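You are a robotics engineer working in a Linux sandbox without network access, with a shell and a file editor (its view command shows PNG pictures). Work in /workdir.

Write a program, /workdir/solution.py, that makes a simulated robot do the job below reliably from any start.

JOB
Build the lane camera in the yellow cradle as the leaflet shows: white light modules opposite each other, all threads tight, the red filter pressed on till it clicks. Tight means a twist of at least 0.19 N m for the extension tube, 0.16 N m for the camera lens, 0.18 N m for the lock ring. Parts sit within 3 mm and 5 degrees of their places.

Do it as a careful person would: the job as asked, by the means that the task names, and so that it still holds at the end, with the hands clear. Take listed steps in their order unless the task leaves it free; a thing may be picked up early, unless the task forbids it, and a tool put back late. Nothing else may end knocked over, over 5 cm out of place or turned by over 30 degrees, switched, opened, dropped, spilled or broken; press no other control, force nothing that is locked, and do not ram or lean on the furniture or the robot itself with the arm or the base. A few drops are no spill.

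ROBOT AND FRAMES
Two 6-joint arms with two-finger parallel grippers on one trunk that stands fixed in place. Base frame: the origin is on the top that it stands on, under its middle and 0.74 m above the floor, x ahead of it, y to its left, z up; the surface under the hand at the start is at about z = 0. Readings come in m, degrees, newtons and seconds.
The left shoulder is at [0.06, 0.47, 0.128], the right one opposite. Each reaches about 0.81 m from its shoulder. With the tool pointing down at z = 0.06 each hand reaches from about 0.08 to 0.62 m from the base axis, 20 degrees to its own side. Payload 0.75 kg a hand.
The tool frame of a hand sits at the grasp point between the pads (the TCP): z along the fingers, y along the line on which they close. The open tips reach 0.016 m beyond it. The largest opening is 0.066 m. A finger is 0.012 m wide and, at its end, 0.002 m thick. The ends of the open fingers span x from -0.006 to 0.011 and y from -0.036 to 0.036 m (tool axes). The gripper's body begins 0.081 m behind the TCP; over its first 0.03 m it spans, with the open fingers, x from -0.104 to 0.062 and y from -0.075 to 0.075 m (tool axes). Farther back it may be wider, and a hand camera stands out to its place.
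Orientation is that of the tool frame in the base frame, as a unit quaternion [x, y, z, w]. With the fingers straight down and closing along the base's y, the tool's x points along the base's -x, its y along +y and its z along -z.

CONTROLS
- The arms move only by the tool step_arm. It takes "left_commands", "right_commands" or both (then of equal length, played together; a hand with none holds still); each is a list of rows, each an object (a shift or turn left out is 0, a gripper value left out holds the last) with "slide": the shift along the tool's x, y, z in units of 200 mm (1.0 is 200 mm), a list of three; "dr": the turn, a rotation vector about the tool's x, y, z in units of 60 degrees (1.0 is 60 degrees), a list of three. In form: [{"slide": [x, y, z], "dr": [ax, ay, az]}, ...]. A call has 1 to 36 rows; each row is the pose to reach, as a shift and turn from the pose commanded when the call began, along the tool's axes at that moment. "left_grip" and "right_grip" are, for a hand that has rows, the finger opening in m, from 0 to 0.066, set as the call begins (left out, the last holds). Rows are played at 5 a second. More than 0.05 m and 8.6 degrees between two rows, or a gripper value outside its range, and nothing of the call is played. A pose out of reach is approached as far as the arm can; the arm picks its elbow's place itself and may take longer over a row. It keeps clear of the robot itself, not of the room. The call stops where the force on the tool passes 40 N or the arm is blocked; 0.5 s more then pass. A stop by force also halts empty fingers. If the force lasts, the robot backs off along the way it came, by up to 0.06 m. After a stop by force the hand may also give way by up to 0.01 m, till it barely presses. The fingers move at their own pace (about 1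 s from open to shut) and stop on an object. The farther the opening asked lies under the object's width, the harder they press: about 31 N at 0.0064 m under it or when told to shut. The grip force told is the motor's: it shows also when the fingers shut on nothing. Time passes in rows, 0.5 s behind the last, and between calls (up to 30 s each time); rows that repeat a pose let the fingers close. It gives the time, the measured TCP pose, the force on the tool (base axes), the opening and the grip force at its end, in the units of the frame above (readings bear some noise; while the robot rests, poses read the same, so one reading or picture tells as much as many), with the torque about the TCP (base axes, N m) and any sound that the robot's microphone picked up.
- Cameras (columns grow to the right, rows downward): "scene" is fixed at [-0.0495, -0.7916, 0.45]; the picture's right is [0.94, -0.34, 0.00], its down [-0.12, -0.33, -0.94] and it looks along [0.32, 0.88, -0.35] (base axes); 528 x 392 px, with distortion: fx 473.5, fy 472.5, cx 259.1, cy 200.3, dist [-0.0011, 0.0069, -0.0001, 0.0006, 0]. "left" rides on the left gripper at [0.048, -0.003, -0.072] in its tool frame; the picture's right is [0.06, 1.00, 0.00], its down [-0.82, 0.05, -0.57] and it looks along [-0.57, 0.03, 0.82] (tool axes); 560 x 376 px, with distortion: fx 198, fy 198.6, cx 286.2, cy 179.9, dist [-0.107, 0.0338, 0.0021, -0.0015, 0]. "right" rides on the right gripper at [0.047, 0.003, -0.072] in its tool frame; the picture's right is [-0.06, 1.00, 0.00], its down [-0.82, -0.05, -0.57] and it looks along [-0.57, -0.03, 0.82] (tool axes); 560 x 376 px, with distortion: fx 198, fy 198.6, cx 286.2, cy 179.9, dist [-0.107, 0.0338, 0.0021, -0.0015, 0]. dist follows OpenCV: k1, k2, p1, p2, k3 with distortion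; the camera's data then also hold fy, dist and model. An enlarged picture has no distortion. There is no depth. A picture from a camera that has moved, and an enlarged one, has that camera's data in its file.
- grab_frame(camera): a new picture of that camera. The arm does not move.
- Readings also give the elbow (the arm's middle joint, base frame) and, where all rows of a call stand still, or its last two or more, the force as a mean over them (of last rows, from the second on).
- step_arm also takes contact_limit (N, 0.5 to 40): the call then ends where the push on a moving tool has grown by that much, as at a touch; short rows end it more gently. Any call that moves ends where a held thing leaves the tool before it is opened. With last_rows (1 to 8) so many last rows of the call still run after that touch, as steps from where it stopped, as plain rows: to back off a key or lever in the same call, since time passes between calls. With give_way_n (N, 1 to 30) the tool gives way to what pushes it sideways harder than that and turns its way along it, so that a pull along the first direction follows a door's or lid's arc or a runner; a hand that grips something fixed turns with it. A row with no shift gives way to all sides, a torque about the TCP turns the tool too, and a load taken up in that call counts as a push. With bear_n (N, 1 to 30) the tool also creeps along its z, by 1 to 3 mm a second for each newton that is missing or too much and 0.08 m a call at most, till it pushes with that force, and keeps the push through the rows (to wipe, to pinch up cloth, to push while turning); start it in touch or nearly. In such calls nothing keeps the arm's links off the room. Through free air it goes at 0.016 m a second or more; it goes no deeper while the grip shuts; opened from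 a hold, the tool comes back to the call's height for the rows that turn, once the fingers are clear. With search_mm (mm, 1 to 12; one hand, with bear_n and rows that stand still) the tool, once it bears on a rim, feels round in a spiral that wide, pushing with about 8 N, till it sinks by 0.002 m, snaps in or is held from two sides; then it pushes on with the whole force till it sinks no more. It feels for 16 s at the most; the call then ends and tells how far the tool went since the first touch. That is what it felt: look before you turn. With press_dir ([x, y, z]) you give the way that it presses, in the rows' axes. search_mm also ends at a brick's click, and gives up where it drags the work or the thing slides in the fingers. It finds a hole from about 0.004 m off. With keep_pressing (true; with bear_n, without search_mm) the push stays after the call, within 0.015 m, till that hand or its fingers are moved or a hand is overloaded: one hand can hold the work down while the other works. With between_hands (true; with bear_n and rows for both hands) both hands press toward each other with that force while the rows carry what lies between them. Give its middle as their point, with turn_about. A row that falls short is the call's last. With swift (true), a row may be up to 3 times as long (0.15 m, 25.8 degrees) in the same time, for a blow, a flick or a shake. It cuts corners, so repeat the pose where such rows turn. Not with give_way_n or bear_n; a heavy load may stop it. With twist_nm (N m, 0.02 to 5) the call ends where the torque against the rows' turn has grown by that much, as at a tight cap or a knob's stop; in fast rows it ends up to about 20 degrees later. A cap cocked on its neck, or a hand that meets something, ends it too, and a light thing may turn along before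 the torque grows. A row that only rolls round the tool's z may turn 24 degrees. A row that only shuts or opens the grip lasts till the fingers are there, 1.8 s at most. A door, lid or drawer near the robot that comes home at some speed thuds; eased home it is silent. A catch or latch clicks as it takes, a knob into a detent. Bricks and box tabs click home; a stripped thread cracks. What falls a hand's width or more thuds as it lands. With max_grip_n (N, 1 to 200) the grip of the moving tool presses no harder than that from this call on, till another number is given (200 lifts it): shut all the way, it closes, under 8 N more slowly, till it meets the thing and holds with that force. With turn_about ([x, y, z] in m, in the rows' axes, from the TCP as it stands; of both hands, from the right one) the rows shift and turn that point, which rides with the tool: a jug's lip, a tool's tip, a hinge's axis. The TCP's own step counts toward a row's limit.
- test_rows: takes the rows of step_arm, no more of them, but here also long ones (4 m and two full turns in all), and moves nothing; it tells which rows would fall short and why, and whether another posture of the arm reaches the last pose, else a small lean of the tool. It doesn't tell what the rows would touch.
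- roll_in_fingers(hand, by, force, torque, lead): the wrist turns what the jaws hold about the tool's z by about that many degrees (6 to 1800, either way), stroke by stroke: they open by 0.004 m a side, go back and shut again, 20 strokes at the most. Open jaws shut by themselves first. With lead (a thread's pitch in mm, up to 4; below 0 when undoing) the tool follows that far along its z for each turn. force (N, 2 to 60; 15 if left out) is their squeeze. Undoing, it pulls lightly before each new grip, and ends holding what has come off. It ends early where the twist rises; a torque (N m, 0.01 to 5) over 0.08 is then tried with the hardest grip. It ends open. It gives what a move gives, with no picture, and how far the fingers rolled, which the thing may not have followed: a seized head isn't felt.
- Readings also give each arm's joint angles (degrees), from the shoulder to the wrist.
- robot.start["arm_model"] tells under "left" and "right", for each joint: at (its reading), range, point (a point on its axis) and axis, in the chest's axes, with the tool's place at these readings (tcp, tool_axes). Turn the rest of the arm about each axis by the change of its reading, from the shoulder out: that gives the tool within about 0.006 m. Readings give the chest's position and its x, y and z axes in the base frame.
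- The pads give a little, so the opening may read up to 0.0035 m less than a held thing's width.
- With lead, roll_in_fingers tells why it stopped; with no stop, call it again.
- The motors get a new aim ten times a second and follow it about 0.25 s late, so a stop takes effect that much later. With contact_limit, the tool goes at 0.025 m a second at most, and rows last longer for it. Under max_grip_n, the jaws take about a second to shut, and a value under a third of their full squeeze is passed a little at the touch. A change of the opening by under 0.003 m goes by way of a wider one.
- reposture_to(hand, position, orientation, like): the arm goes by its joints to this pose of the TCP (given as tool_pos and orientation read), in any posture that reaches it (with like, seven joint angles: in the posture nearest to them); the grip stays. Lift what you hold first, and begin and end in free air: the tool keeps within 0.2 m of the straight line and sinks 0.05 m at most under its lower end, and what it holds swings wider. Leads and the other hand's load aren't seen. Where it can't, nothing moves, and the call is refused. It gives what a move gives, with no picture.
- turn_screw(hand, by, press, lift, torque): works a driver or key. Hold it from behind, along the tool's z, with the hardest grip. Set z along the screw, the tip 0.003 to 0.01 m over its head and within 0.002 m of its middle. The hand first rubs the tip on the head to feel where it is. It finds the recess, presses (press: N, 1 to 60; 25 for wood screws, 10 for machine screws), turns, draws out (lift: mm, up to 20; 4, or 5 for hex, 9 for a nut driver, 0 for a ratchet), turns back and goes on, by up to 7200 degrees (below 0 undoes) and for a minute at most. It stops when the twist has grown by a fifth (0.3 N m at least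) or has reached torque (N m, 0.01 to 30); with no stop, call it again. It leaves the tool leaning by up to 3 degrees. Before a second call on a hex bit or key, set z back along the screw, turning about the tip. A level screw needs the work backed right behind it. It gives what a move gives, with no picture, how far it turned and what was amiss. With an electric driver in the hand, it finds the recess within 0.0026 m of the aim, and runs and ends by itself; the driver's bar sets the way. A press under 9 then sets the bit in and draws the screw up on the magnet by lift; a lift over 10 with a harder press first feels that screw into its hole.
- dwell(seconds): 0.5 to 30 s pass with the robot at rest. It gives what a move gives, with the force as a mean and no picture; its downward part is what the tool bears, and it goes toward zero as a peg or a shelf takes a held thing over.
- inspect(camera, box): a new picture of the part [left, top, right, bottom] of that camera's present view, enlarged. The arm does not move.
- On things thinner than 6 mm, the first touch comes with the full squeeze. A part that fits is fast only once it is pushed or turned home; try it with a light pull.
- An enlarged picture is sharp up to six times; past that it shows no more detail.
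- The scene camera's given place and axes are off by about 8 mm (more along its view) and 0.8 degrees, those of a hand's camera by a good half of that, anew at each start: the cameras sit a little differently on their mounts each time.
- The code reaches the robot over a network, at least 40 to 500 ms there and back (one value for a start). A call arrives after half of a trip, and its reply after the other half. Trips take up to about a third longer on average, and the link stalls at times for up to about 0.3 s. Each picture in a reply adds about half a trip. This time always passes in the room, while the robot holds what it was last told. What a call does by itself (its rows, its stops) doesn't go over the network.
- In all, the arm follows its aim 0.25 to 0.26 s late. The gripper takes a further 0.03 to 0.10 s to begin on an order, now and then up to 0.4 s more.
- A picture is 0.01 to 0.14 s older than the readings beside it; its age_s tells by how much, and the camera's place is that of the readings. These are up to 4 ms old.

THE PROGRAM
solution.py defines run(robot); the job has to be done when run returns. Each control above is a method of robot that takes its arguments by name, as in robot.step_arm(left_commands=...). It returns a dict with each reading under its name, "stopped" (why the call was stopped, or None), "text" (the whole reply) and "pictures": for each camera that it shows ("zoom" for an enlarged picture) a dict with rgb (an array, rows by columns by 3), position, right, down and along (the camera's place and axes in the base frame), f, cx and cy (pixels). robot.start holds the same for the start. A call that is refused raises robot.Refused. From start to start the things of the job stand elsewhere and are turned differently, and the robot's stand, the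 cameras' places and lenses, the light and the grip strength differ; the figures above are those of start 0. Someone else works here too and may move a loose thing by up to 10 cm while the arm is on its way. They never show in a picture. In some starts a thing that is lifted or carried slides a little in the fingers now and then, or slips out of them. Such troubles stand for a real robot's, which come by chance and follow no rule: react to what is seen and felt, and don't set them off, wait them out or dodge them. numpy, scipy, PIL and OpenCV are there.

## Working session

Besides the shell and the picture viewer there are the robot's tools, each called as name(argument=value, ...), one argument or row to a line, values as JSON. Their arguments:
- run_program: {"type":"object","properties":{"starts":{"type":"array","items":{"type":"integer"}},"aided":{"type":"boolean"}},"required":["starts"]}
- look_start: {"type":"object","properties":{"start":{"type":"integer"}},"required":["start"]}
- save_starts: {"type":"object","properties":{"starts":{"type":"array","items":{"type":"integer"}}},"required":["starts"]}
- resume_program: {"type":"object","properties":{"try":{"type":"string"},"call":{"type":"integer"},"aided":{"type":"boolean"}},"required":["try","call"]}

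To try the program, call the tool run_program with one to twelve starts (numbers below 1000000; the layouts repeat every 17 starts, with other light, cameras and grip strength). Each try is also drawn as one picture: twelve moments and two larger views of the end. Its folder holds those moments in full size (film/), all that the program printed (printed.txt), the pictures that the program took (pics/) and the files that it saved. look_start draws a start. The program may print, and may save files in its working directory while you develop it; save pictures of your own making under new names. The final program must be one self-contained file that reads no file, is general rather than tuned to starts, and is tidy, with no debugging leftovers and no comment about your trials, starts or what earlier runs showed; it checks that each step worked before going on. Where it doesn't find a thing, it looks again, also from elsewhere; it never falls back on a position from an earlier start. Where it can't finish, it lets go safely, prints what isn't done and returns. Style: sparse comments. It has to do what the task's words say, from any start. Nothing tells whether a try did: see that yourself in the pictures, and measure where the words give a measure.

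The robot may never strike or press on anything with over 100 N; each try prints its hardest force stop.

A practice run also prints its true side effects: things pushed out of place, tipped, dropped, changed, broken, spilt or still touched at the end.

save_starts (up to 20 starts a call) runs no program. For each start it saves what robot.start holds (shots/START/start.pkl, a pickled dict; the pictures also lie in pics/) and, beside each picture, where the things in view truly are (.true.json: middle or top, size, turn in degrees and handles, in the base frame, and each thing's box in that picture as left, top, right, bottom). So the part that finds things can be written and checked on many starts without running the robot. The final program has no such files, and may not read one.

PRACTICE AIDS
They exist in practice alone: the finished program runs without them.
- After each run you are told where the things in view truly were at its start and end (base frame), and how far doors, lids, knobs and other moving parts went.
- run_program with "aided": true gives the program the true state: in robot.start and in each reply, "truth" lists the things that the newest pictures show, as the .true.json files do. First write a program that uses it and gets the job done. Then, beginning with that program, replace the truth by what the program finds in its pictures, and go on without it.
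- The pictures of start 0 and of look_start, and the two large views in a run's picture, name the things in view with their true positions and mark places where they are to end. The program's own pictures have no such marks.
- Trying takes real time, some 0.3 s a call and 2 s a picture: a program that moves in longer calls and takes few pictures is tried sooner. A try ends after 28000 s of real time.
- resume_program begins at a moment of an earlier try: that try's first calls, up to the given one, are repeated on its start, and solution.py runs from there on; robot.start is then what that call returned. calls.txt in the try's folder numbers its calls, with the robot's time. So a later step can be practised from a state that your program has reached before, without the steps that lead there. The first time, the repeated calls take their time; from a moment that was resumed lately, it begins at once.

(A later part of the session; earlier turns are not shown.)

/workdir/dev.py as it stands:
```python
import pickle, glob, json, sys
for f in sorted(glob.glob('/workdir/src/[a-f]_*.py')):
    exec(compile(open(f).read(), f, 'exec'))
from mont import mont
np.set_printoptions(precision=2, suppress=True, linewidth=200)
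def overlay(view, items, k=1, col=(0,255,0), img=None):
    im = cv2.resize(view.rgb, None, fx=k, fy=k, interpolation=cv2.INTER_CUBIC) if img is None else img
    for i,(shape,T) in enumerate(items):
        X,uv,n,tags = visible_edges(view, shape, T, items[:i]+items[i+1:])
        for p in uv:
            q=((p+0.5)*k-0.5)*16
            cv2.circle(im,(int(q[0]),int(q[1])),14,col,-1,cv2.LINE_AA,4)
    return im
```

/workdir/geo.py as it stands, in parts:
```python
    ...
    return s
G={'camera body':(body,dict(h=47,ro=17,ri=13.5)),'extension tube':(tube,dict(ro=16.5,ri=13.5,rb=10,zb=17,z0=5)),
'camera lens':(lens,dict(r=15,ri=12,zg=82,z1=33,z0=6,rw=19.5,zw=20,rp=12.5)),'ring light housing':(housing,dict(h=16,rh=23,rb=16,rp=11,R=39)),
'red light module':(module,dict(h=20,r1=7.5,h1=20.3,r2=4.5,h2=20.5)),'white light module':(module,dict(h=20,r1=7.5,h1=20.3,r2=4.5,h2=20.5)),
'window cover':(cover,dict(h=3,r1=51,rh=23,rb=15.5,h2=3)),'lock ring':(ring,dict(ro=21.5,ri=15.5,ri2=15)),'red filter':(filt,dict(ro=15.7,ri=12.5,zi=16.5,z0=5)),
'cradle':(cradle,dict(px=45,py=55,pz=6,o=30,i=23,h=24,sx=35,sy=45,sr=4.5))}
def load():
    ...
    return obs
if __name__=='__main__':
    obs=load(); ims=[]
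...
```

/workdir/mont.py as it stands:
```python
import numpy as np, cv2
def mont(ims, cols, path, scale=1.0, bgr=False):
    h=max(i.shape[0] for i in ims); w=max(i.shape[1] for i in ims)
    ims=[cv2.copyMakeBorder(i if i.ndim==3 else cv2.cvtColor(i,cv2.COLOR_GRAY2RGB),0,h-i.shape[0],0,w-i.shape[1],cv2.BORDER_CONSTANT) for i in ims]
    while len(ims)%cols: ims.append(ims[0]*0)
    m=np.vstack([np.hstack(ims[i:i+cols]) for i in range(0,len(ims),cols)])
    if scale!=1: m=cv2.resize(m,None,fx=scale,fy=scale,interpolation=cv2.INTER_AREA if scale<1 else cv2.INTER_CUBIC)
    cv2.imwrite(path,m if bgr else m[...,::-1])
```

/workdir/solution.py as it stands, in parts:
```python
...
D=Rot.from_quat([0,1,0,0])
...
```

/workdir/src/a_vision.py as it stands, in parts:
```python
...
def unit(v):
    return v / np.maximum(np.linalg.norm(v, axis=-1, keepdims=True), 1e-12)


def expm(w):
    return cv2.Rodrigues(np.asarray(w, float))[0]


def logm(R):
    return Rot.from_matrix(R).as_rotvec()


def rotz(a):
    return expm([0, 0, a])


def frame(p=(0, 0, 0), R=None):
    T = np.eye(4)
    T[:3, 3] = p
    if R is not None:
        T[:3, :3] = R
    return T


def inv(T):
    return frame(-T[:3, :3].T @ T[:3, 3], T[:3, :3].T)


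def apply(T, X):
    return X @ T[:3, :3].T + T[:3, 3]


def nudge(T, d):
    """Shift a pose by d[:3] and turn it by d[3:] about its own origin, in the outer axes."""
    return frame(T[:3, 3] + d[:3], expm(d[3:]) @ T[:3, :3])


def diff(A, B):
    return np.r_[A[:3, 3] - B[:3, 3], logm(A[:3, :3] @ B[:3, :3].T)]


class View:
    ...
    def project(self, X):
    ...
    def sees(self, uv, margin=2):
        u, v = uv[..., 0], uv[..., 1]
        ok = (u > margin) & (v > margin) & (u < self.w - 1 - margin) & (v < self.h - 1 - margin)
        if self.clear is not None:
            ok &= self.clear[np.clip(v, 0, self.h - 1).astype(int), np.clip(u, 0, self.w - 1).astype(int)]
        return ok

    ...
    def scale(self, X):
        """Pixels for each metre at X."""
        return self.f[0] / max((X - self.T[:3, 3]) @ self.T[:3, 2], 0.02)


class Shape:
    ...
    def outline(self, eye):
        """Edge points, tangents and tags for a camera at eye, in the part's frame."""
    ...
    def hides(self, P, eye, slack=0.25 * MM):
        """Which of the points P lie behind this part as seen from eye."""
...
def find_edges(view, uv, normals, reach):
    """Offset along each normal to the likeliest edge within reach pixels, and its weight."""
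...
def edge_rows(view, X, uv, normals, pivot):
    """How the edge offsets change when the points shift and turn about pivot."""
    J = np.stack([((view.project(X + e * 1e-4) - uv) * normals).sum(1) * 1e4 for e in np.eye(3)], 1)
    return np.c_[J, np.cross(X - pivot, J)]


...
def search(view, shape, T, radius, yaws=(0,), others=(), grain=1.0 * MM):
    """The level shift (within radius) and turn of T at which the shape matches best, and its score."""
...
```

View /workdir/tmp/a.png

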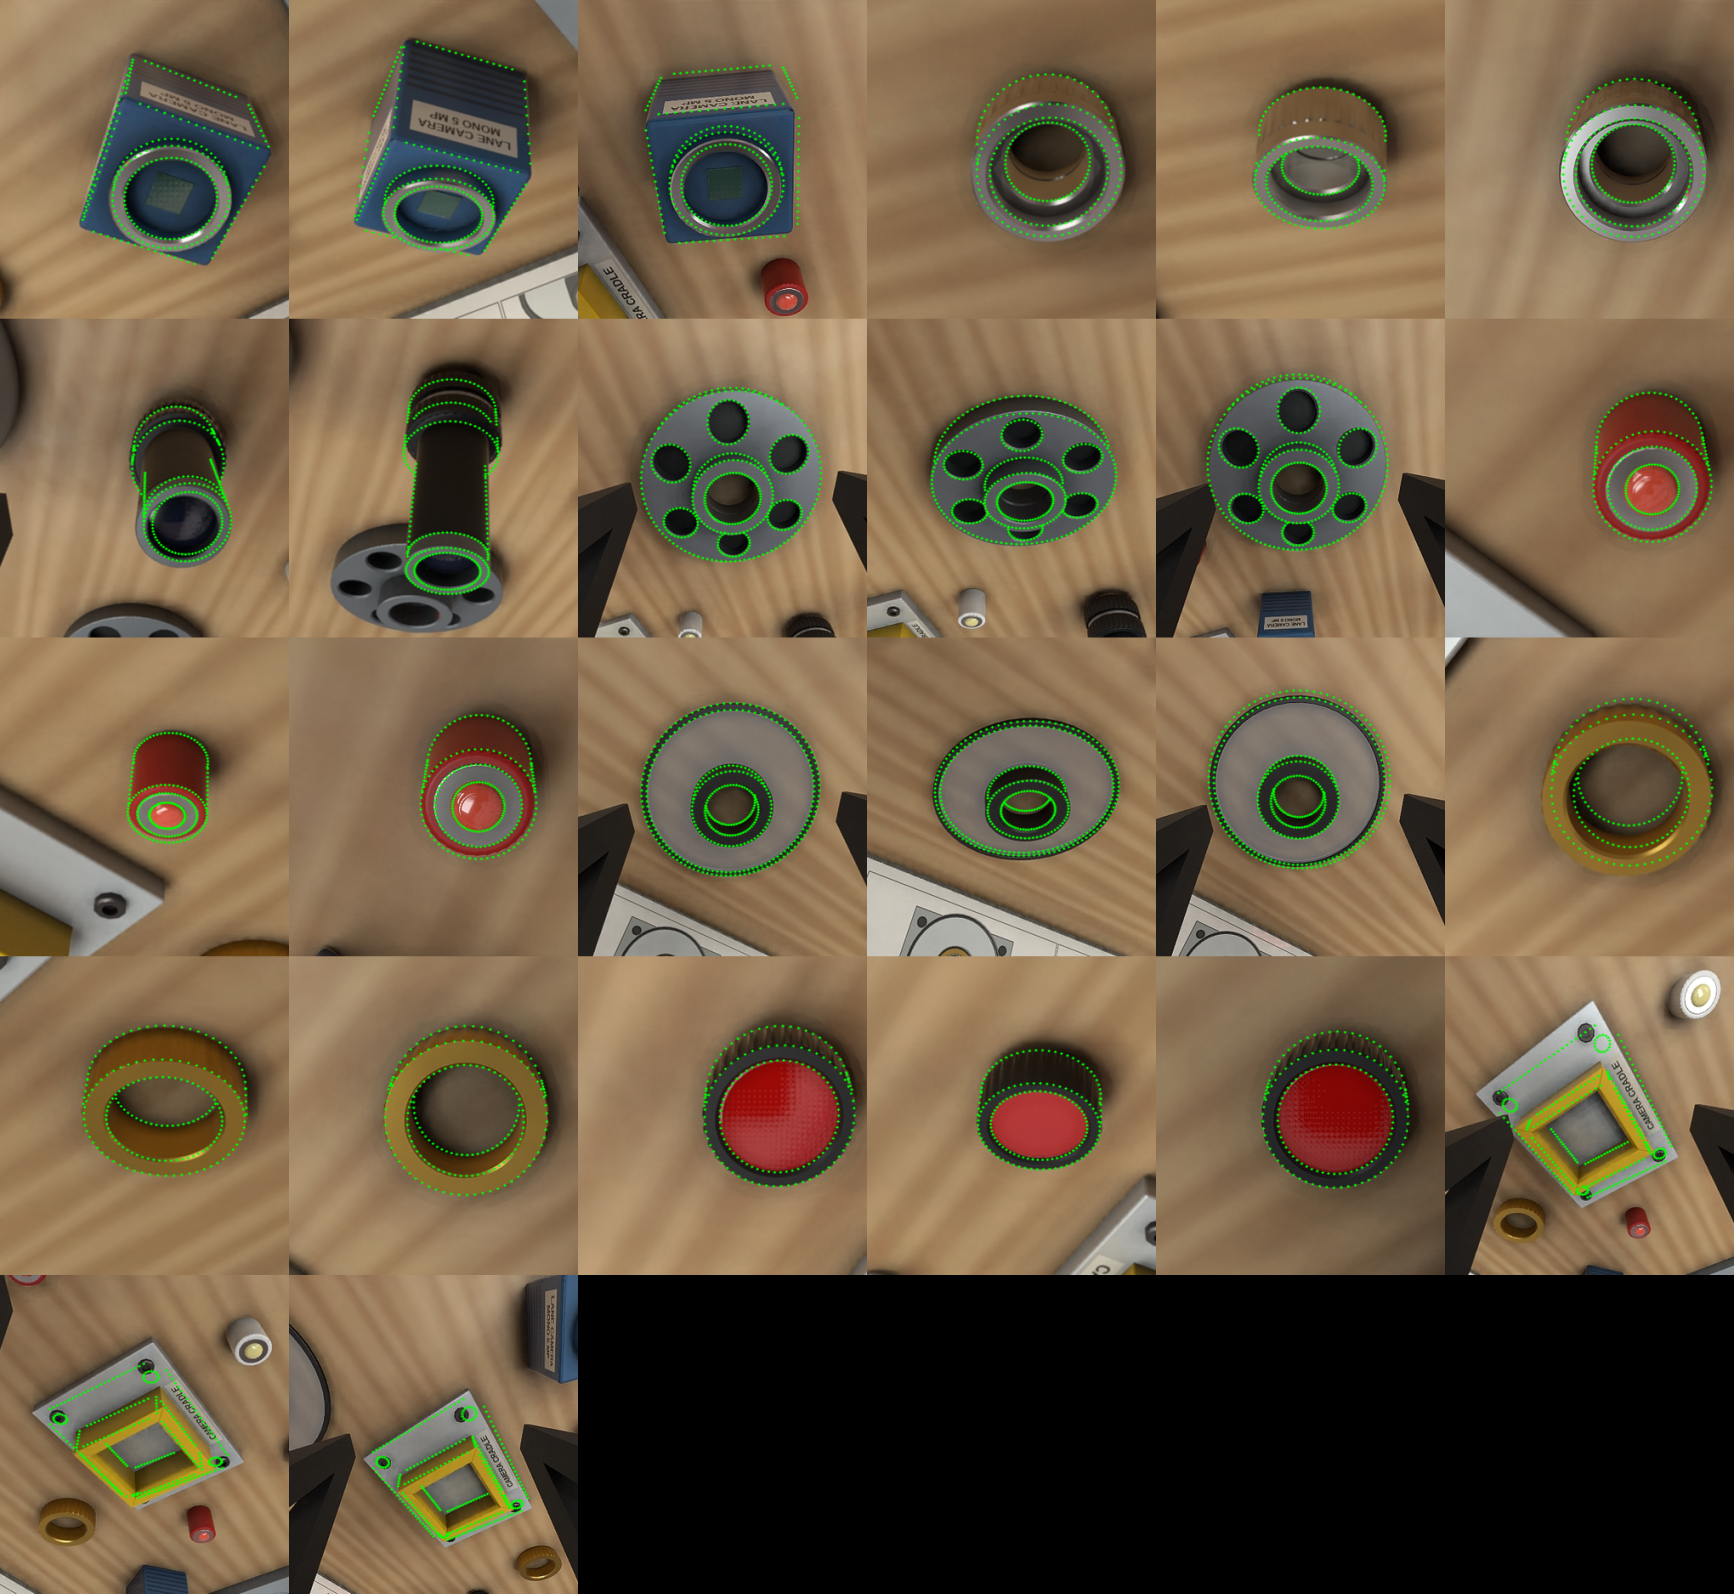

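```bash
cd /workdir; cat > geo2.py <<'EOF'
from geo import *
def lock(v,sh,T,yaws):
    best=None
    for dz in np.arange(-12,13,3)*MM:
        T1,sc=search(v,sh,nudge(T,np.r_[0,0,dz,0,0,0]),0.03,yaws)
        T2,H,met=fit(v,sh,T1,T1,[.01,.01,.005,.04,.04,.1])
        if best is None or met>best[0]: best=(met,T2)
    return best[1]
def fitdims(f,d,obs,fixed=(),reaches=(3,3,2,2,1.5,1.5,1,1,1,.7,.7,.7,.5,.5,.5,.5,.4,.4)):
    d=dict(d); keys=[k for k in d if k not in fixed]; d0=dict(d); K=len(keys)
    for reach in reaches:
        N=K+6*len(obs); H=np.zeros((N,N)); g=np.zeros(N); sh=f(d); shk=[f({**d,k:d[k]+.01}) for k in keys]; mets=[]
        for j,o in enumerate(obs):
            v,T=o[:2]; eye=apply(inv(T),v.T[:3,3]); P,D,tags=sh.outline(eye); X=apply(T,P); uv=v.project(X)
            ok=~sh.hides(P,eye)&v.sees(uv)
            n=unit(v.project(X+D@T[:3,:3].T*1e-4)-uv)[:,::-1]*[1,-1]
            Jd=np.stack([((v.project(apply(T,s.outline(eye)[0]))-uv)*n).sum(1)/.01 for s in shk],1)[ok]
            X,uv,n=X[ok],uv[ok],n[ok]; sc=v.scale(X.mean(0)); span=max(2,reach*MM*sc)
            off,w=find_edges(v,uv,n,span); noise=np.hypot(.3,.15*MM*sc); mets.append(np.mean(w*np.exp(-.5*(off/2/noise)**2)))
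            w=w/(1+(off/(.4*span))**2)**2/noise**2*.2
            J=np.zeros((len(X),N)); J[:,:K]=Jd; J[:,K+6*j:K+6*j+6]=edge_rows(v,X,uv,n,T[:3,3])
            H+=J.T@(J*w[:,None]); g+=J.T@(w*off)
            H[K+6*j:K+6*j+6,K+6*j:K+6*j+6]+=np.diag(1/np.array([.01,.01,.01,.03,.03,.1])**2)
        H[:K,:K]+=np.eye(K)/2**2; g[:K]+=np.array([d0[k]-d[k] for k in keys])/2**2
        x=np.linalg.solve(H,g)
        for i,k in enumerate(keys): d[k]+=x[i]
        for j,o in enumerate(obs): o[1]=nudge(o[1],x[K+6*j:K+6*j+6])
    sd=np.sqrt(np.diag(np.linalg.inv(H))[:K])
    print({k:f'{d[k]:.2f}~{s:.2f}' for k,s in zip(keys,sd)},np.array(mets))
    return d
if __name__=='__main__':
    obs=load(); ims=[]
    G['cradle'][1].update(px=45,py=60,pz=7,o=31,i=23,h=26,sx=35,sy=50)
    for n in sys.argv[1:]:
        f,d=G[n]; sh=f(d); T0=[o[1] for o in obs[n]]
        for o in obs[n]:
            o[1]=lock(o[0],sh,o[1],np.radians([-4,0,4]) if n in('camera body','cradle','ring light housing') else [0])
        print(n); d=fitdims(f,d,obs[n],reaches=((3,3,2,2) if n=='cradle' else ())+(1.5,1.5,1,1,1,.7,.7,.7,.5,.5,.5,.5,.4,.4))
        print('   ',*[(diff(o[1],t)*[1e3,1e3,1e3,57,57,57]).round(1) for o,t in zip(obs[n],T0)])
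        ims+=[overlay(v,[(f(d),T)])[:,110:450] for v,T in obs[n][:2]]
    mont(ims,6,'tmp/a.png',0.85)
EOF
python3 geo2.py "camera body" "extension tube" "camera lens" "ring light housing" "red light module" "white light module" "window cover" "lock ring" "red filter" cradle
```

```text
camera body
{'h': '46.21~0.08', 'ro': '17.36~0.04', 'ri': '13.06~0.04'} [0.83 0.78 0.87 0.85]
    [ 1.1 10.4  6.   2.9  0.8 -3.3] [-1.   4.7  0.7  2.2  0.6 -3.2] [ 0.4 -1.2 -7.1 -1.  -1.6  1.5] [-0.1 -0.2 -6.8 -1.4 -1.8  1.6]
extension tube
{'ro': '16.87~0.12', 'ri': '13.89~0.10', 'rb': '10.25~0.08', 'zb': '17.39~0.10', 'z0': '5.17~0.30'} [0.74 0.84 0.73 0.85]
    [-2.1 10.6  8.2  2.4 -0.8  0.2] [-4.   7.6  3.2  2.9  1.7  0.5] [ 9.4  7.2  1.   4.5 -1.6  0.2] [13.   5.5  3.9  1.2 -2.4  0.7]
camera lens
{'r': '15.04~0.08', 'ri': '11.08~0.09', 'zg': '82.75~0.13', 'z1': '33.02~0.39', 'z0': '5.55~0.52', 'rw': '19.92~0.42', 'zw': '19.11~0.62', 'rp': '12.50~2.00'} [0.44 0.76]
    [14.5  6.1  0.6 -0.2 -1.  -0.4] [ 6.5  9.   4.1  1.5 -1.6 -0.4]
ring light housing
{'h': '13.71~0.07', 'rh': '22.91~0.04', 'rb': '15.55~0.04', 'rp': '10.38~0.03', 'R': '38.65~0.04'} [0.83 0.8  0.83 0.83]
    [-4.3  3.6  2.4  1.6 -2.1  2.9] [-5.5  5.7  5.9  1.4 -2.3  2.4] [ 0.9 -2.5 -4.5 -0.5 -1.7  1.9] [ 1.1 -1.6 -4.8 -0.6 -2.   1.5]
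red light module
{'h': '19.18~0.26', 'r1': '7.80~0.04', 'h1': '20.38~0.27', 'r2': '4.79~0.03', 'h2': '20.51~0.27'} [0.96 0.88 0.97 0.9 ]
    [ 4.6 12.2  9.3  2.2 -1.   1.1] [-0.3 10.3  5.4  2.1 -1.4  0.7] [ 6.1  7.8  4.5  0.1 -2.8  0.6] [ 7.3  7.   4.3 -0.4 -2.9  0.5]
white light module
{'h': '18.83~0.21', 'r1': '7.83~0.03', 'h1': '19.59~0.21', 'r2': '4.78~0.03', 'h2': '19.88~0.22'} [0.98 0.95 0.99 0.98]
    [-4.8  4.8  4.3  1.4 -2.3 -0.7] [-7.1  7.9  7.   1.5 -2.5 -0.9] [-2.7 -2.3 -2.2 -1.7 -1.2 -0.4] [-2.4 -0.8 -2.7 -1.4 -1.6 -1.2]
window cover
{'h': '3.57~0.08', 'r1': '50.49~0.04', 'rh': '23.91~0.04', 'rb': '16.41~0.04', 'h2': '3.44~0.16'} [0.89 0.86 0.9  0.87]
    [-3.3  4.   3.  -0.4 -2.3 -0.3] [-5.   7.   7.2 -0.4 -2.3 -0. ] [-1.  -3.  -3.7 -1.8 -1.  -0.1] [-2.3 -2.6 -3.8 -1.7 -1.1 -0.6]
lock ring
{'ro': '21.86~0.07', 'ri': '15.68~0.06', 'ri2': '15.83~0.09'} [0.78 0.7  0.85 0.71]
    [ 3.2 10.6  7.2  0.7 -0.7  0.8] [-0.6  7.7  2.   3.  -0.1  0.9] [ 4.4  8.5  2.5  1.  -2.2  0.4] [ 6.6  8.2  2.2  1.6 -2.2  0.5]
red filter
{'ro': '15.68~0.08', 'ri': '12.51~0.06', 'zi': '15.87~0.08', 'z0': '5.49~0.20'} [0.91 0.9  0.91 0.91]
    [ 7.7 12.3  8.5  3.  -1.1  0.6] [ 2.6 11.1  3.9  3.1 -0.8  0.7] [ 0.8 10.1  4.4  2.9 -1.   0.9] [ 2.8 10.3  4.   2.5 -1.3  0.8]
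cradle
{'px': '45.10~0.64', 'py': '60.12~0.86', 'pz': '6.41~1.40', 'o': '32.03~0.46', 'i': '22.85~0.33', 'h': '26.57~1.36', 'sx': '33.14~0.48', 'sy': '49.39~0.71', 'sr': '4.92~0.09'} [0.89 0.84 0.86 0.9 ]
    [ 5.6  4.6  3.9  0.6 -2.7  2.2] [ 3.4  7.2  7.4  0.5 -2.6  2.4] [ 8.1 -2.2 -4.4 -1.3 -1.8  1.3] [ 7.3 -1.  -4.4 -1.1 -1.6  1.5]
```

View /workdir/tmp/a.png

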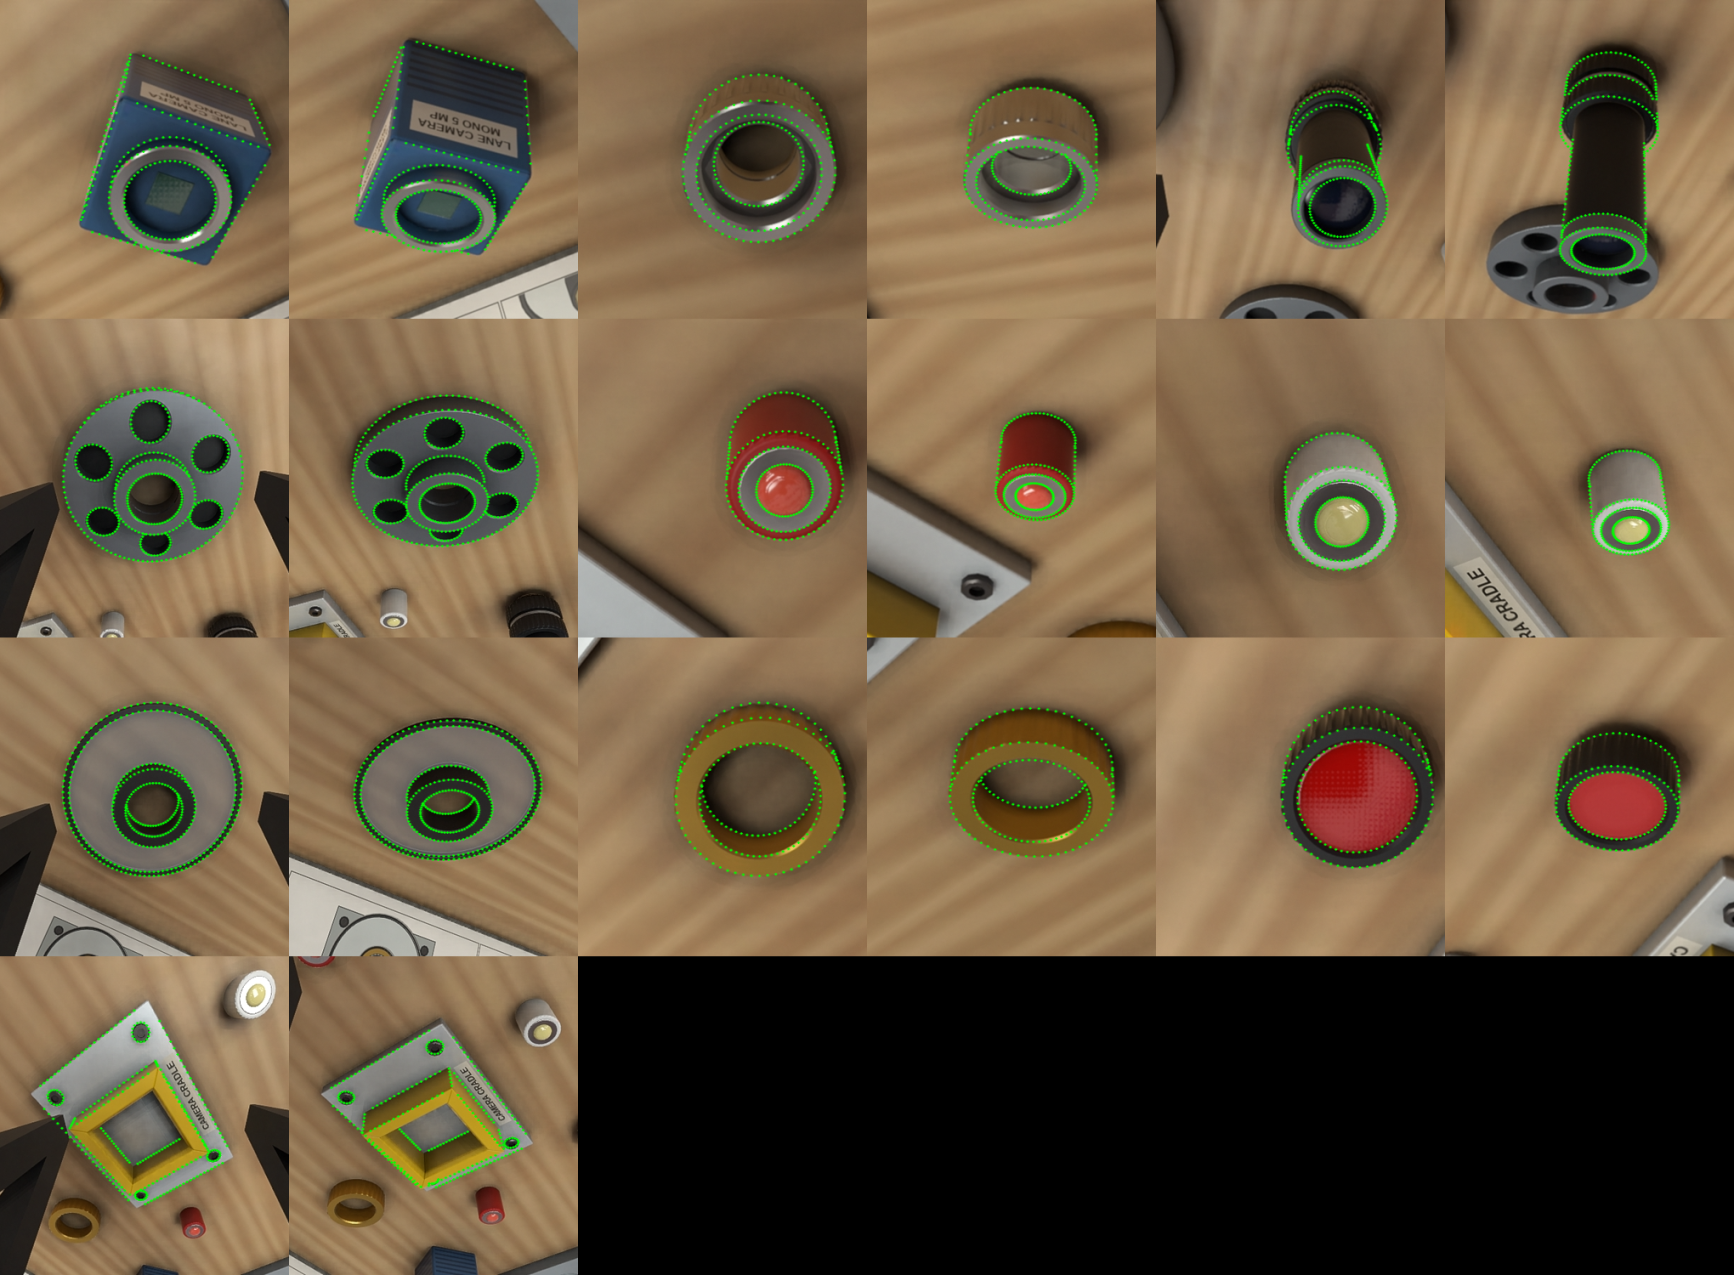

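```bash
cd /workdir; cat > src/b_kin.py <<'EOF'


class Chain:
    """Kinematics of one arm from the robot's own arm model."""
    USED = [0, 1, 3, 4, 5, 6]

    def __init__(self, start, side):
        m = start['arm_model'][side]
        chest = frame(start['chest position'], np.array(start['chest axes']).T)
        self.at = np.radians(m['at'])[self.USED]
        self.range = np.radians(m['range'])[self.USED]
        self.point = apply(chest, np.array(m['point'])[self.USED])
        self.axis = unit(np.array(m['axis'])[self.USED] @ chest[:3, :3].T)
        self.tool = chest @ frame(m['tcp'], Rot.from_matrix(np.array(m['tool_axes']).T).as_matrix())

    def forward(self, q):
        """Tool pose, and a point and the direction of each joint's axis."""
        T, points, axes = np.eye(4), np.zeros((6, 3)), np.zeros((6, 3))
        for i in range(6):
            points[i], axes[i] = apply(T, self.point[i]), T[:3, :3] @ self.axis[i]
            R = expm(self.axis[i] * (q[i] - self.at[i]))
            T = T @ frame(self.point[i] - R @ self.point[i], R)
        return T @ self.tool, points, axes

    def jacobian(self, q):
        T, points, axes = self.forward(q)
        return T, np.vstack([np.cross(axes, T[:3, 3] - points).T, axes.T])

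    def inverse(self, goal, q):
        """Joint angles near q that reach goal, and the miss that remains."""
        weight = np.array([1, 1, 1, 0.2, 0.2, 0.2])
        for _ in range(40):
            T, J = self.jacobian(q)
            e = diff(goal, T) * weight
            if np.linalg.norm(e) < 1e-6:
                break
            J = J * weight[:, None]
            dq = J.T @ np.linalg.solve(J @ J.T + 1e-5 * np.eye(6), e)
            q = np.clip(q + dq * min(1, 0.4 / np.abs(dq).max()), self.range[:, 0], self.range[:, 1])
        return q, np.linalg.norm(e)


def down(p, yaw, pitch=0.0):
    """Tool pose at p, fingers down, its camera looking towards yaw; pitch tips the fingers that way."""
    return frame(p, rotz(yaw) @ expm([0, -pitch, 0]) @ np.diag([-1.0, 1.0, -1.0]))
EOF
cat > exp_kin.py <<'EOF'

import pickle
class A:
    def __init__(s, robot, side, log):
        s.robot, s.side, s.log = robot, side, log
        s.chain = Chain(robot.start, side); s.q = s.chain.at.copy(); s.cmd = s.chain.tool.copy()
    def play(s, poses, **kw):
        rows=[]
        for T in poses:
            d=inv(s.cmd)@T
            rows.append({'slide':list(d[:3,3]/0.2),'dr':list(logm(d[:3,:3])/np.radians(60))})
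        r=s.robot.step_arm(**{s.side+'_commands':rows},**kw)
        q0=s.q; qs=[]
        for T in poses: s.q=s.chain.inverse(T,s.q)[0]; qs.append(s.q)
        s.cmd=poses[-1]
        s.log.append(('move',s.side,q0,qs,r))
        return r
    def go(s, T, **kw):
        d=diff(T,s.cmd); n=int(max(np.linalg.norm(d[:3])/0.03,np.linalg.norm(d[3:])/np.radians(8),0.5))+1
        return s.play([nudge(s.cmd,d*k/n) for k in range(1,n+1)],**kw)
    def goq(s, qs):
        return s.play([s.chain.forward(q)[0] for q in qs])
    def shot(s, tag, box=None):
        r=s.robot.grab_frame(camera=s.side) if box is None else s.robot.inspect(camera=s.side, box=box)
        s.log.append((tag,s.side,r)); return r
def run(robot):
    log=[]; rng=np.random.default_rng(int(robot.start['left_tool_pos'][1]*1e4))
    arms={h:A(robot,h,log) for h in('left','right')}
    hold=[t for t in robot.start['truth'] if t['name']=='module holder'][0]['centre']
    cr=np.array([hold[0],hold[1]+0.29,0])
    for h,s in(('left',1),('right',-1)): arms[h].go(down([0.28,0.42*s,0.25],0))
    for h,s in(('left',1),('right',-1)):
        a=arms[h]; sh=np.array([0.06,0.47*s])
        for w in (0.066,0.045,0.025,0.01,0.0,0.066):
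            a.play([a.cmd]*3,**{h+'_grip':w})
            a.shot('finger',[190,100,380,228]); 
        a.shot('frame')
        n=0
        while n<26:
            p=np.array([rng.uniform(0.14,0.36),s*rng.uniform(-0.05,0.33),rng.uniform(0.13,0.24)])
            az=np.arctan2(*(p[:2]-sh)[::-1]); yaw=rng.uniform(-1,1)*1.7+az*0.5
            T=down(p,yaw,rng.choice([0,0,0,0.3,-0.3]))
            if np.linalg.norm(p[:2])<0.2 or a.chain.inverse(T,a.q)[1]>1e-4 or np.linalg.norm(p[:2]-sh)>0.53 or np.linalg.norm(diff(T,a.cmd)[3:])>2.8: continue
            a.go(T); a.play([a.cmd]); a.shot('frame'); n+=1
        u=unit(cr[:2]-sh); az=np.arctan2(u[1],u[0])
        a.go(down([*(sh+u*min(0.5,np.linalg.norm(cr[:2]-sh)-0.03)),0.13],az)); q=a.q.copy()
        for j in range(6):
            for sg in(1,-1):
                e=np.eye(6)[j]*sg*np.radians(3)
                a.goq([q+e,q+e,q+e/2,q,q]); a.shot('lash')
        a.go(down([0.28,0.42*s,0.25],0))
    pickle.dump((robot.start,log),open('data.pkl','wb'))
EOF
cat src/a_vision.py src/b_kin.py exp_kin.py > solution.py
```

```text
(no output)
```

run_program(
  starts=[9,12,13,30],
  aided=true,
)

```text
start 9: the program ran to its end; ended at 244 s after 236 calls; force stops 0; side effects: none; picture: runs/009_start9/film.png
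truly, at the start (base frame, m): camera body middle [0.404, 0.146, 0.026], turned 34.0 degrees; ring light housing middle [0.144, -0.159, 0.014], turned -48.0 degrees; white light module middle [0.221, -0.052, 0.011], turned -130.0 degrees; red light module middle [0.322, 0.08, 0.011], turned -173.0 degrees; red light module middle [0.434, -0.367, 0.011], turned 172.0 degrees; white light module middle [0.162, -0.34, 0.011], turned 90.0 degrees; red light module middle [0.288, -0.155, 0.011], turned -174.0 degrees; red light module middle [0.508, -0.277, 0.011], turned 50.0 degrees; window cover middle [0.413, -0.155, 0.008], turned -87.0 degrees; extension tube middle [0.311, 0.344, 0.012], turned 47.0 degrees; camera lens middle [0.126, 0.0, 0.044], turned -75.0 degrees; lock ring middle [0.408, 0.022, 0.007], turned -171.0 degrees; red filter middle [0.222, 0.057, 0.009], turned -22.0 degrees; leaflet middle [0.6, -0.001, 0.133], turned -89.0 degrees; optics holder middle [0.32, 0.23, 0.005], turned -90.0 degrees; module holder middle [0.3, -0.31, 0.005], turned -90.0 degrees
truly, at the end (base frame, m): camera body middle [0.404, 0.146, 0.026], turned 34.0 degrees; ring light housing middle [0.144, -0.159, 0.014], turned -48.0 degrees; white light module middle [0.221, -0.052, 0.011], turned -130.0 degrees; red light module middle [0.322, 0.08, 0.011], turned -173.0 degrees; red light module middle [0.434, -0.367, 0.011], turned 172.0 degrees; white light module middle [0.162, -0.34, 0.011], turned 90.0 degrees; red light module middle [0.288, -0.155, 0.011], turned -174.0 degrees; red light module middle [0.508, -0.277, 0.011], turned 50.0 degrees; window cover middle [0.413, -0.155, 0.008], turned -87.0 degrees; extension tube middle [0.311, 0.344, 0.012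], turned 47.0 degrees; camera lens middle [0.126, 0.0, 0.044], turned -75.0 degrees; lock ring middle [0.408, 0.022, 0.007], turned -171.0 degrees; red filter middle [0.222, 0.057, 0.009], turned -22.0 degrees; steel nest pin middle [0.3, -0.486, 0.041], turned -90.0 degrees; steel nest pin middle [0.246, -0.486, 0.041], turned -90.0 degrees; brass datum pin middle [0.354, -0.486, 0.041], turned -90.0 degrees

start 12: the program ran to its end; ended at 321 s after 236 calls; force stops 0; side effects: none; picture: runs/009_start12/film.png
truly, at the start (base frame, m): camera body middle [0.161, 0.093, 0.026], turned 1.0 degrees; ring light housing middle [0.14, -0.034, 0.014], turned 122.0 degrees; white light module middle [0.491, -0.307, 0.011], turned -44.0 degrees; red light module middle [0.276, -0.174, 0.011], turned -154.0 degrees; red light module middle [0.429, -0.21, 0.011], turned -29.0 degrees; white light module middle [0.437, -0.372, 0.011], turned -60.0 degrees; red light module middle [0.291, -0.111, 0.011], turned 56.0 degrees; red light module middle [0.203, -0.198, 0.011], turned 67.0 degrees; window cover middle [0.391, -0.098, 0.008], turned 91.0 degrees; camera lens middle [0.367, 0.154, 0.044], turned -55.0 degrees; lock ring middle [0.304, 0.402, 0.007], turned 85.0 degrees; red filter middle [0.28, -0.064, 0.009], turned -6.0 degrees; leaflet middle [0.589, 0.058, 0.133], turned -93.0 degrees; module holder middle [0.3, -0.26, 0.005], turned -90.0 degrees; optics holder middle [0.32, 0.28, 0.005], turned -90.0 degrees; steel nest pin middle [0.3, -0.436, 0.041], turned -90.0 degrees
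truly, at the end (base frame, m): camera body middle [0.161, 0.093, 0.026], turned 1.0 degrees; ring light housing middle [0.14, -0.034, 0.014], turned 122.0 degrees; white light module middle [0.491, -0.307, 0.011], turned -44.0 degrees; red light module middle [0.276, -0.174, 0.011], turned -154.0 degrees; red light module middle [0.429, -0.21, 0.011], turned -29.0 degrees; white light module middle [0.437, -0.372, 0.011], turned -60.0 degrees; red light module middle [0.291, -0.111, 0.011], turned 56.0 degrees; red light module middle [0.203, -0.198, 0.011], turned 67.0 degrees; window cover middle [0.391, -0.098, 0.008], turned 91.0 degrees; camera lens middle [0.367, 0.154, 0.044], turned -55.0 degrees; lock ring middle [0.304, 0.402, 0.007], turned 85.0 degrees; red filter middle [0.28, -0.064, 0.009], turned -6.0 degrees; steel nest pin middle [0.3, -0.436, 0.041], turned -90.0 degrees; steel nest pin middle [0.246, -0.436, 0.041], turned -90.0 degrees; steel nest pin middle [0.3, -0.49, 0.041], turned -90.0 degrees; brass datum pin middle [0.354, -0.436, 0.041], turned -90.0 degrees

start 13: the program ran to its end; ended at 286 s after 236 calls; force stops 0; side effects: none; picture: runs/009_start13/film.png
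truly, at the start (base frame, m): camera body middle [0.101, -0.139, 0.026], turned 82.0 degrees; ring light housing middle [0.134, -0.029, 0.014], turned 174.0 degrees; white light module middle [0.359, -0.352, 0.011], turned -57.0 degrees; red light module middle [0.387, -0.299, 0.011], turned 98.0 degrees; red light module middle [0.028, -0.173, 0.011], turned 8.0 degrees; white light module middle [0.21, -0.155, 0.011], turned -110.0 degrees; red light module middle [0.154, -0.248, 0.011], turned 64.0 degrees; red light module middle [0.21, -0.196, 0.011], turned -104.0 degrees; window cover middle [0.357, -0.177, 0.008], turned 105.0 degrees; extension tube middle [0.257, 0.349, 0.012], turned 32.0 degrees; camera lens middle [0.385, 0.135, 0.044], turned 99.0 degrees; lock ring middle [0.364, 0.042, 0.007], turned -30.0 degrees; red filter middle [0.265, 0.124, 0.009], turned -118.0 degrees; module holder middle [0.25, -0.31, 0.005], turned -90.0 degrees; optics holder middle [0.27, 0.23, 0.005], turned -90.0 degrees; brass datum pin middle [0.304, -0.486, 0.041], turned -90.0 degrees
truly, at the end (base frame, m): camera body middle [0.101, -0.139, 0.026], turned 82.0 degrees; ring light housing middle [0.134, -0.029, 0.014], turned 174.0 degrees; white light module middle [0.359, -0.352, 0.011], turned -57.0 degrees; red light module middle [0.387, -0.299, 0.011], turned 98.0 degrees; red light module middle [0.028, -0.173, 0.011], turned 8.0 degrees; white light module middle [0.21, -0.155, 0.011], turned -110.0 degrees; red light module middle [0.154, -0.248, 0.011], turned 64.0 degrees; red light module middle [0.21, -0.196, 0.011], turned -104.0 degrees; window cover middle [0.357, -0.177, 0.008], turned 105.0 degrees; extension tube middle [0.257, 0.349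, 0.012], turned 32.0 degrees; camera lens middle [0.385, 0.135, 0.044], turned 99.0 degrees; lock ring middle [0.364, 0.042, 0.007], turned -30.0 degrees; red filter middle [0.265, 0.124, 0.009], turned -118.0 degrees; brass datum pin middle [0.304, -0.486, 0.041], turned -90.0 degrees; steel nest pin middle [0.25, -0.486, 0.041], turned -90.0 degrees; steel nest pin middle [0.196, -0.486, 0.041], turned -90.0 degrees

start 30: the program ran to its end; ended at 268 s after 236 calls; force stops 0; side effects: none; picture: runs/009_start30/film.png
truly, at the start (base frame, m): camera body middle [0.101, -0.139, 0.026], turned 82.0 degrees; ring light housing middle [0.134, -0.029, 0.014], turned 174.0 degrees; white light module middle [0.359, -0.352, 0.011], turned -57.0 degrees; red light module middle [0.387, -0.299, 0.011], turned 98.0 degrees; red light module middle [0.028, -0.173, 0.011], turned 8.0 degrees; white light module middle [0.21, -0.155, 0.011], turned -110.0 degrees; red light module middle [0.154, -0.248, 0.011], turned 64.0 degrees; red light module middle [0.21, -0.196, 0.011], turned -104.0 degrees; window cover middle [0.357, -0.176, 0.008], turned 105.0 degrees; extension tube middle [0.257, 0.349, 0.012], turned 32.0 degrees; camera lens middle [0.385, 0.135, 0.044], turned 99.0 degrees; lock ring middle [0.364, 0.043, 0.007], turned -30.0 degrees; red filter middle [0.265, 0.124, 0.009], turned -118.0 degrees; module holder middle [0.25, -0.31, 0.005], turned -90.0 degrees; optics holder middle [0.27, 0.23, 0.005], turned -90.0 degrees; leaflet middle [0.55, -0.035, 0.133], turned -90.0 degrees
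truly, at the end (base frame, m): camera body middle [0.101, -0.139, 0.026], turned 82.0 degrees; ring light housing middle [0.134, -0.029, 0.014], turned 174.0 degrees; white light module middle [0.359, -0.352, 0.011], turned -57.0 degrees; red light module middle [0.387, -0.299, 0.011], turned 98.0 degrees; red light module middle [0.028, -0.173, 0.011], turned 8.0 degrees; white light module middle [0.21, -0.155, 0.011], turned -110.0 degrees; red light module middle [0.154, -0.248, 0.011], turned 64.0 degrees; red light module middle [0.21, -0.196, 0.011], turned -104.0 degrees; window cover middle [0.357, -0.176, 0.008], turned 105.0 degrees; extension tube middle [0.257, 0.349, 0.012], turned 32.0 degrees; camera lens middle [0.385, 0.135, 0.044], turned 99.0 degrees; lock ring middle [0.364, 0.043, 0.007], turned -30.0 degrees; red filter middle [0.265, 0.124, 0.009], turned -118.0 degrees; steel nest pin middle [0.25, -0.486, 0.041], turned -90.0 degrees; brass datum pin middle [0.304, -0.486, 0.041], turned -90.0 degrees; steel nest pin middle [0.196, -0.486, 0.041], turned -90.0 degrees
```

```bash
cd /workdir; python3 -c "
from dev import *
s,log=pickle.load(open('runs/009_start9/data.pkl','rb'))
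f=[l for l in log if l[0]=='finger']
print([l[2].get(l[1]+'_width') for l in f], list(f[0][2]))
mont([l[2]['pictures']['zoom']['rgb'] for l in f[:5]+f[6:7]],3,'tmp/a.png')
"
```

```text
[None, None, None, None, None, None, None, None, None, None, None, None] ['stopped', 'text', '2.83 times; it has an f, cx and cy of its own', 'truth', 'pictures']
```

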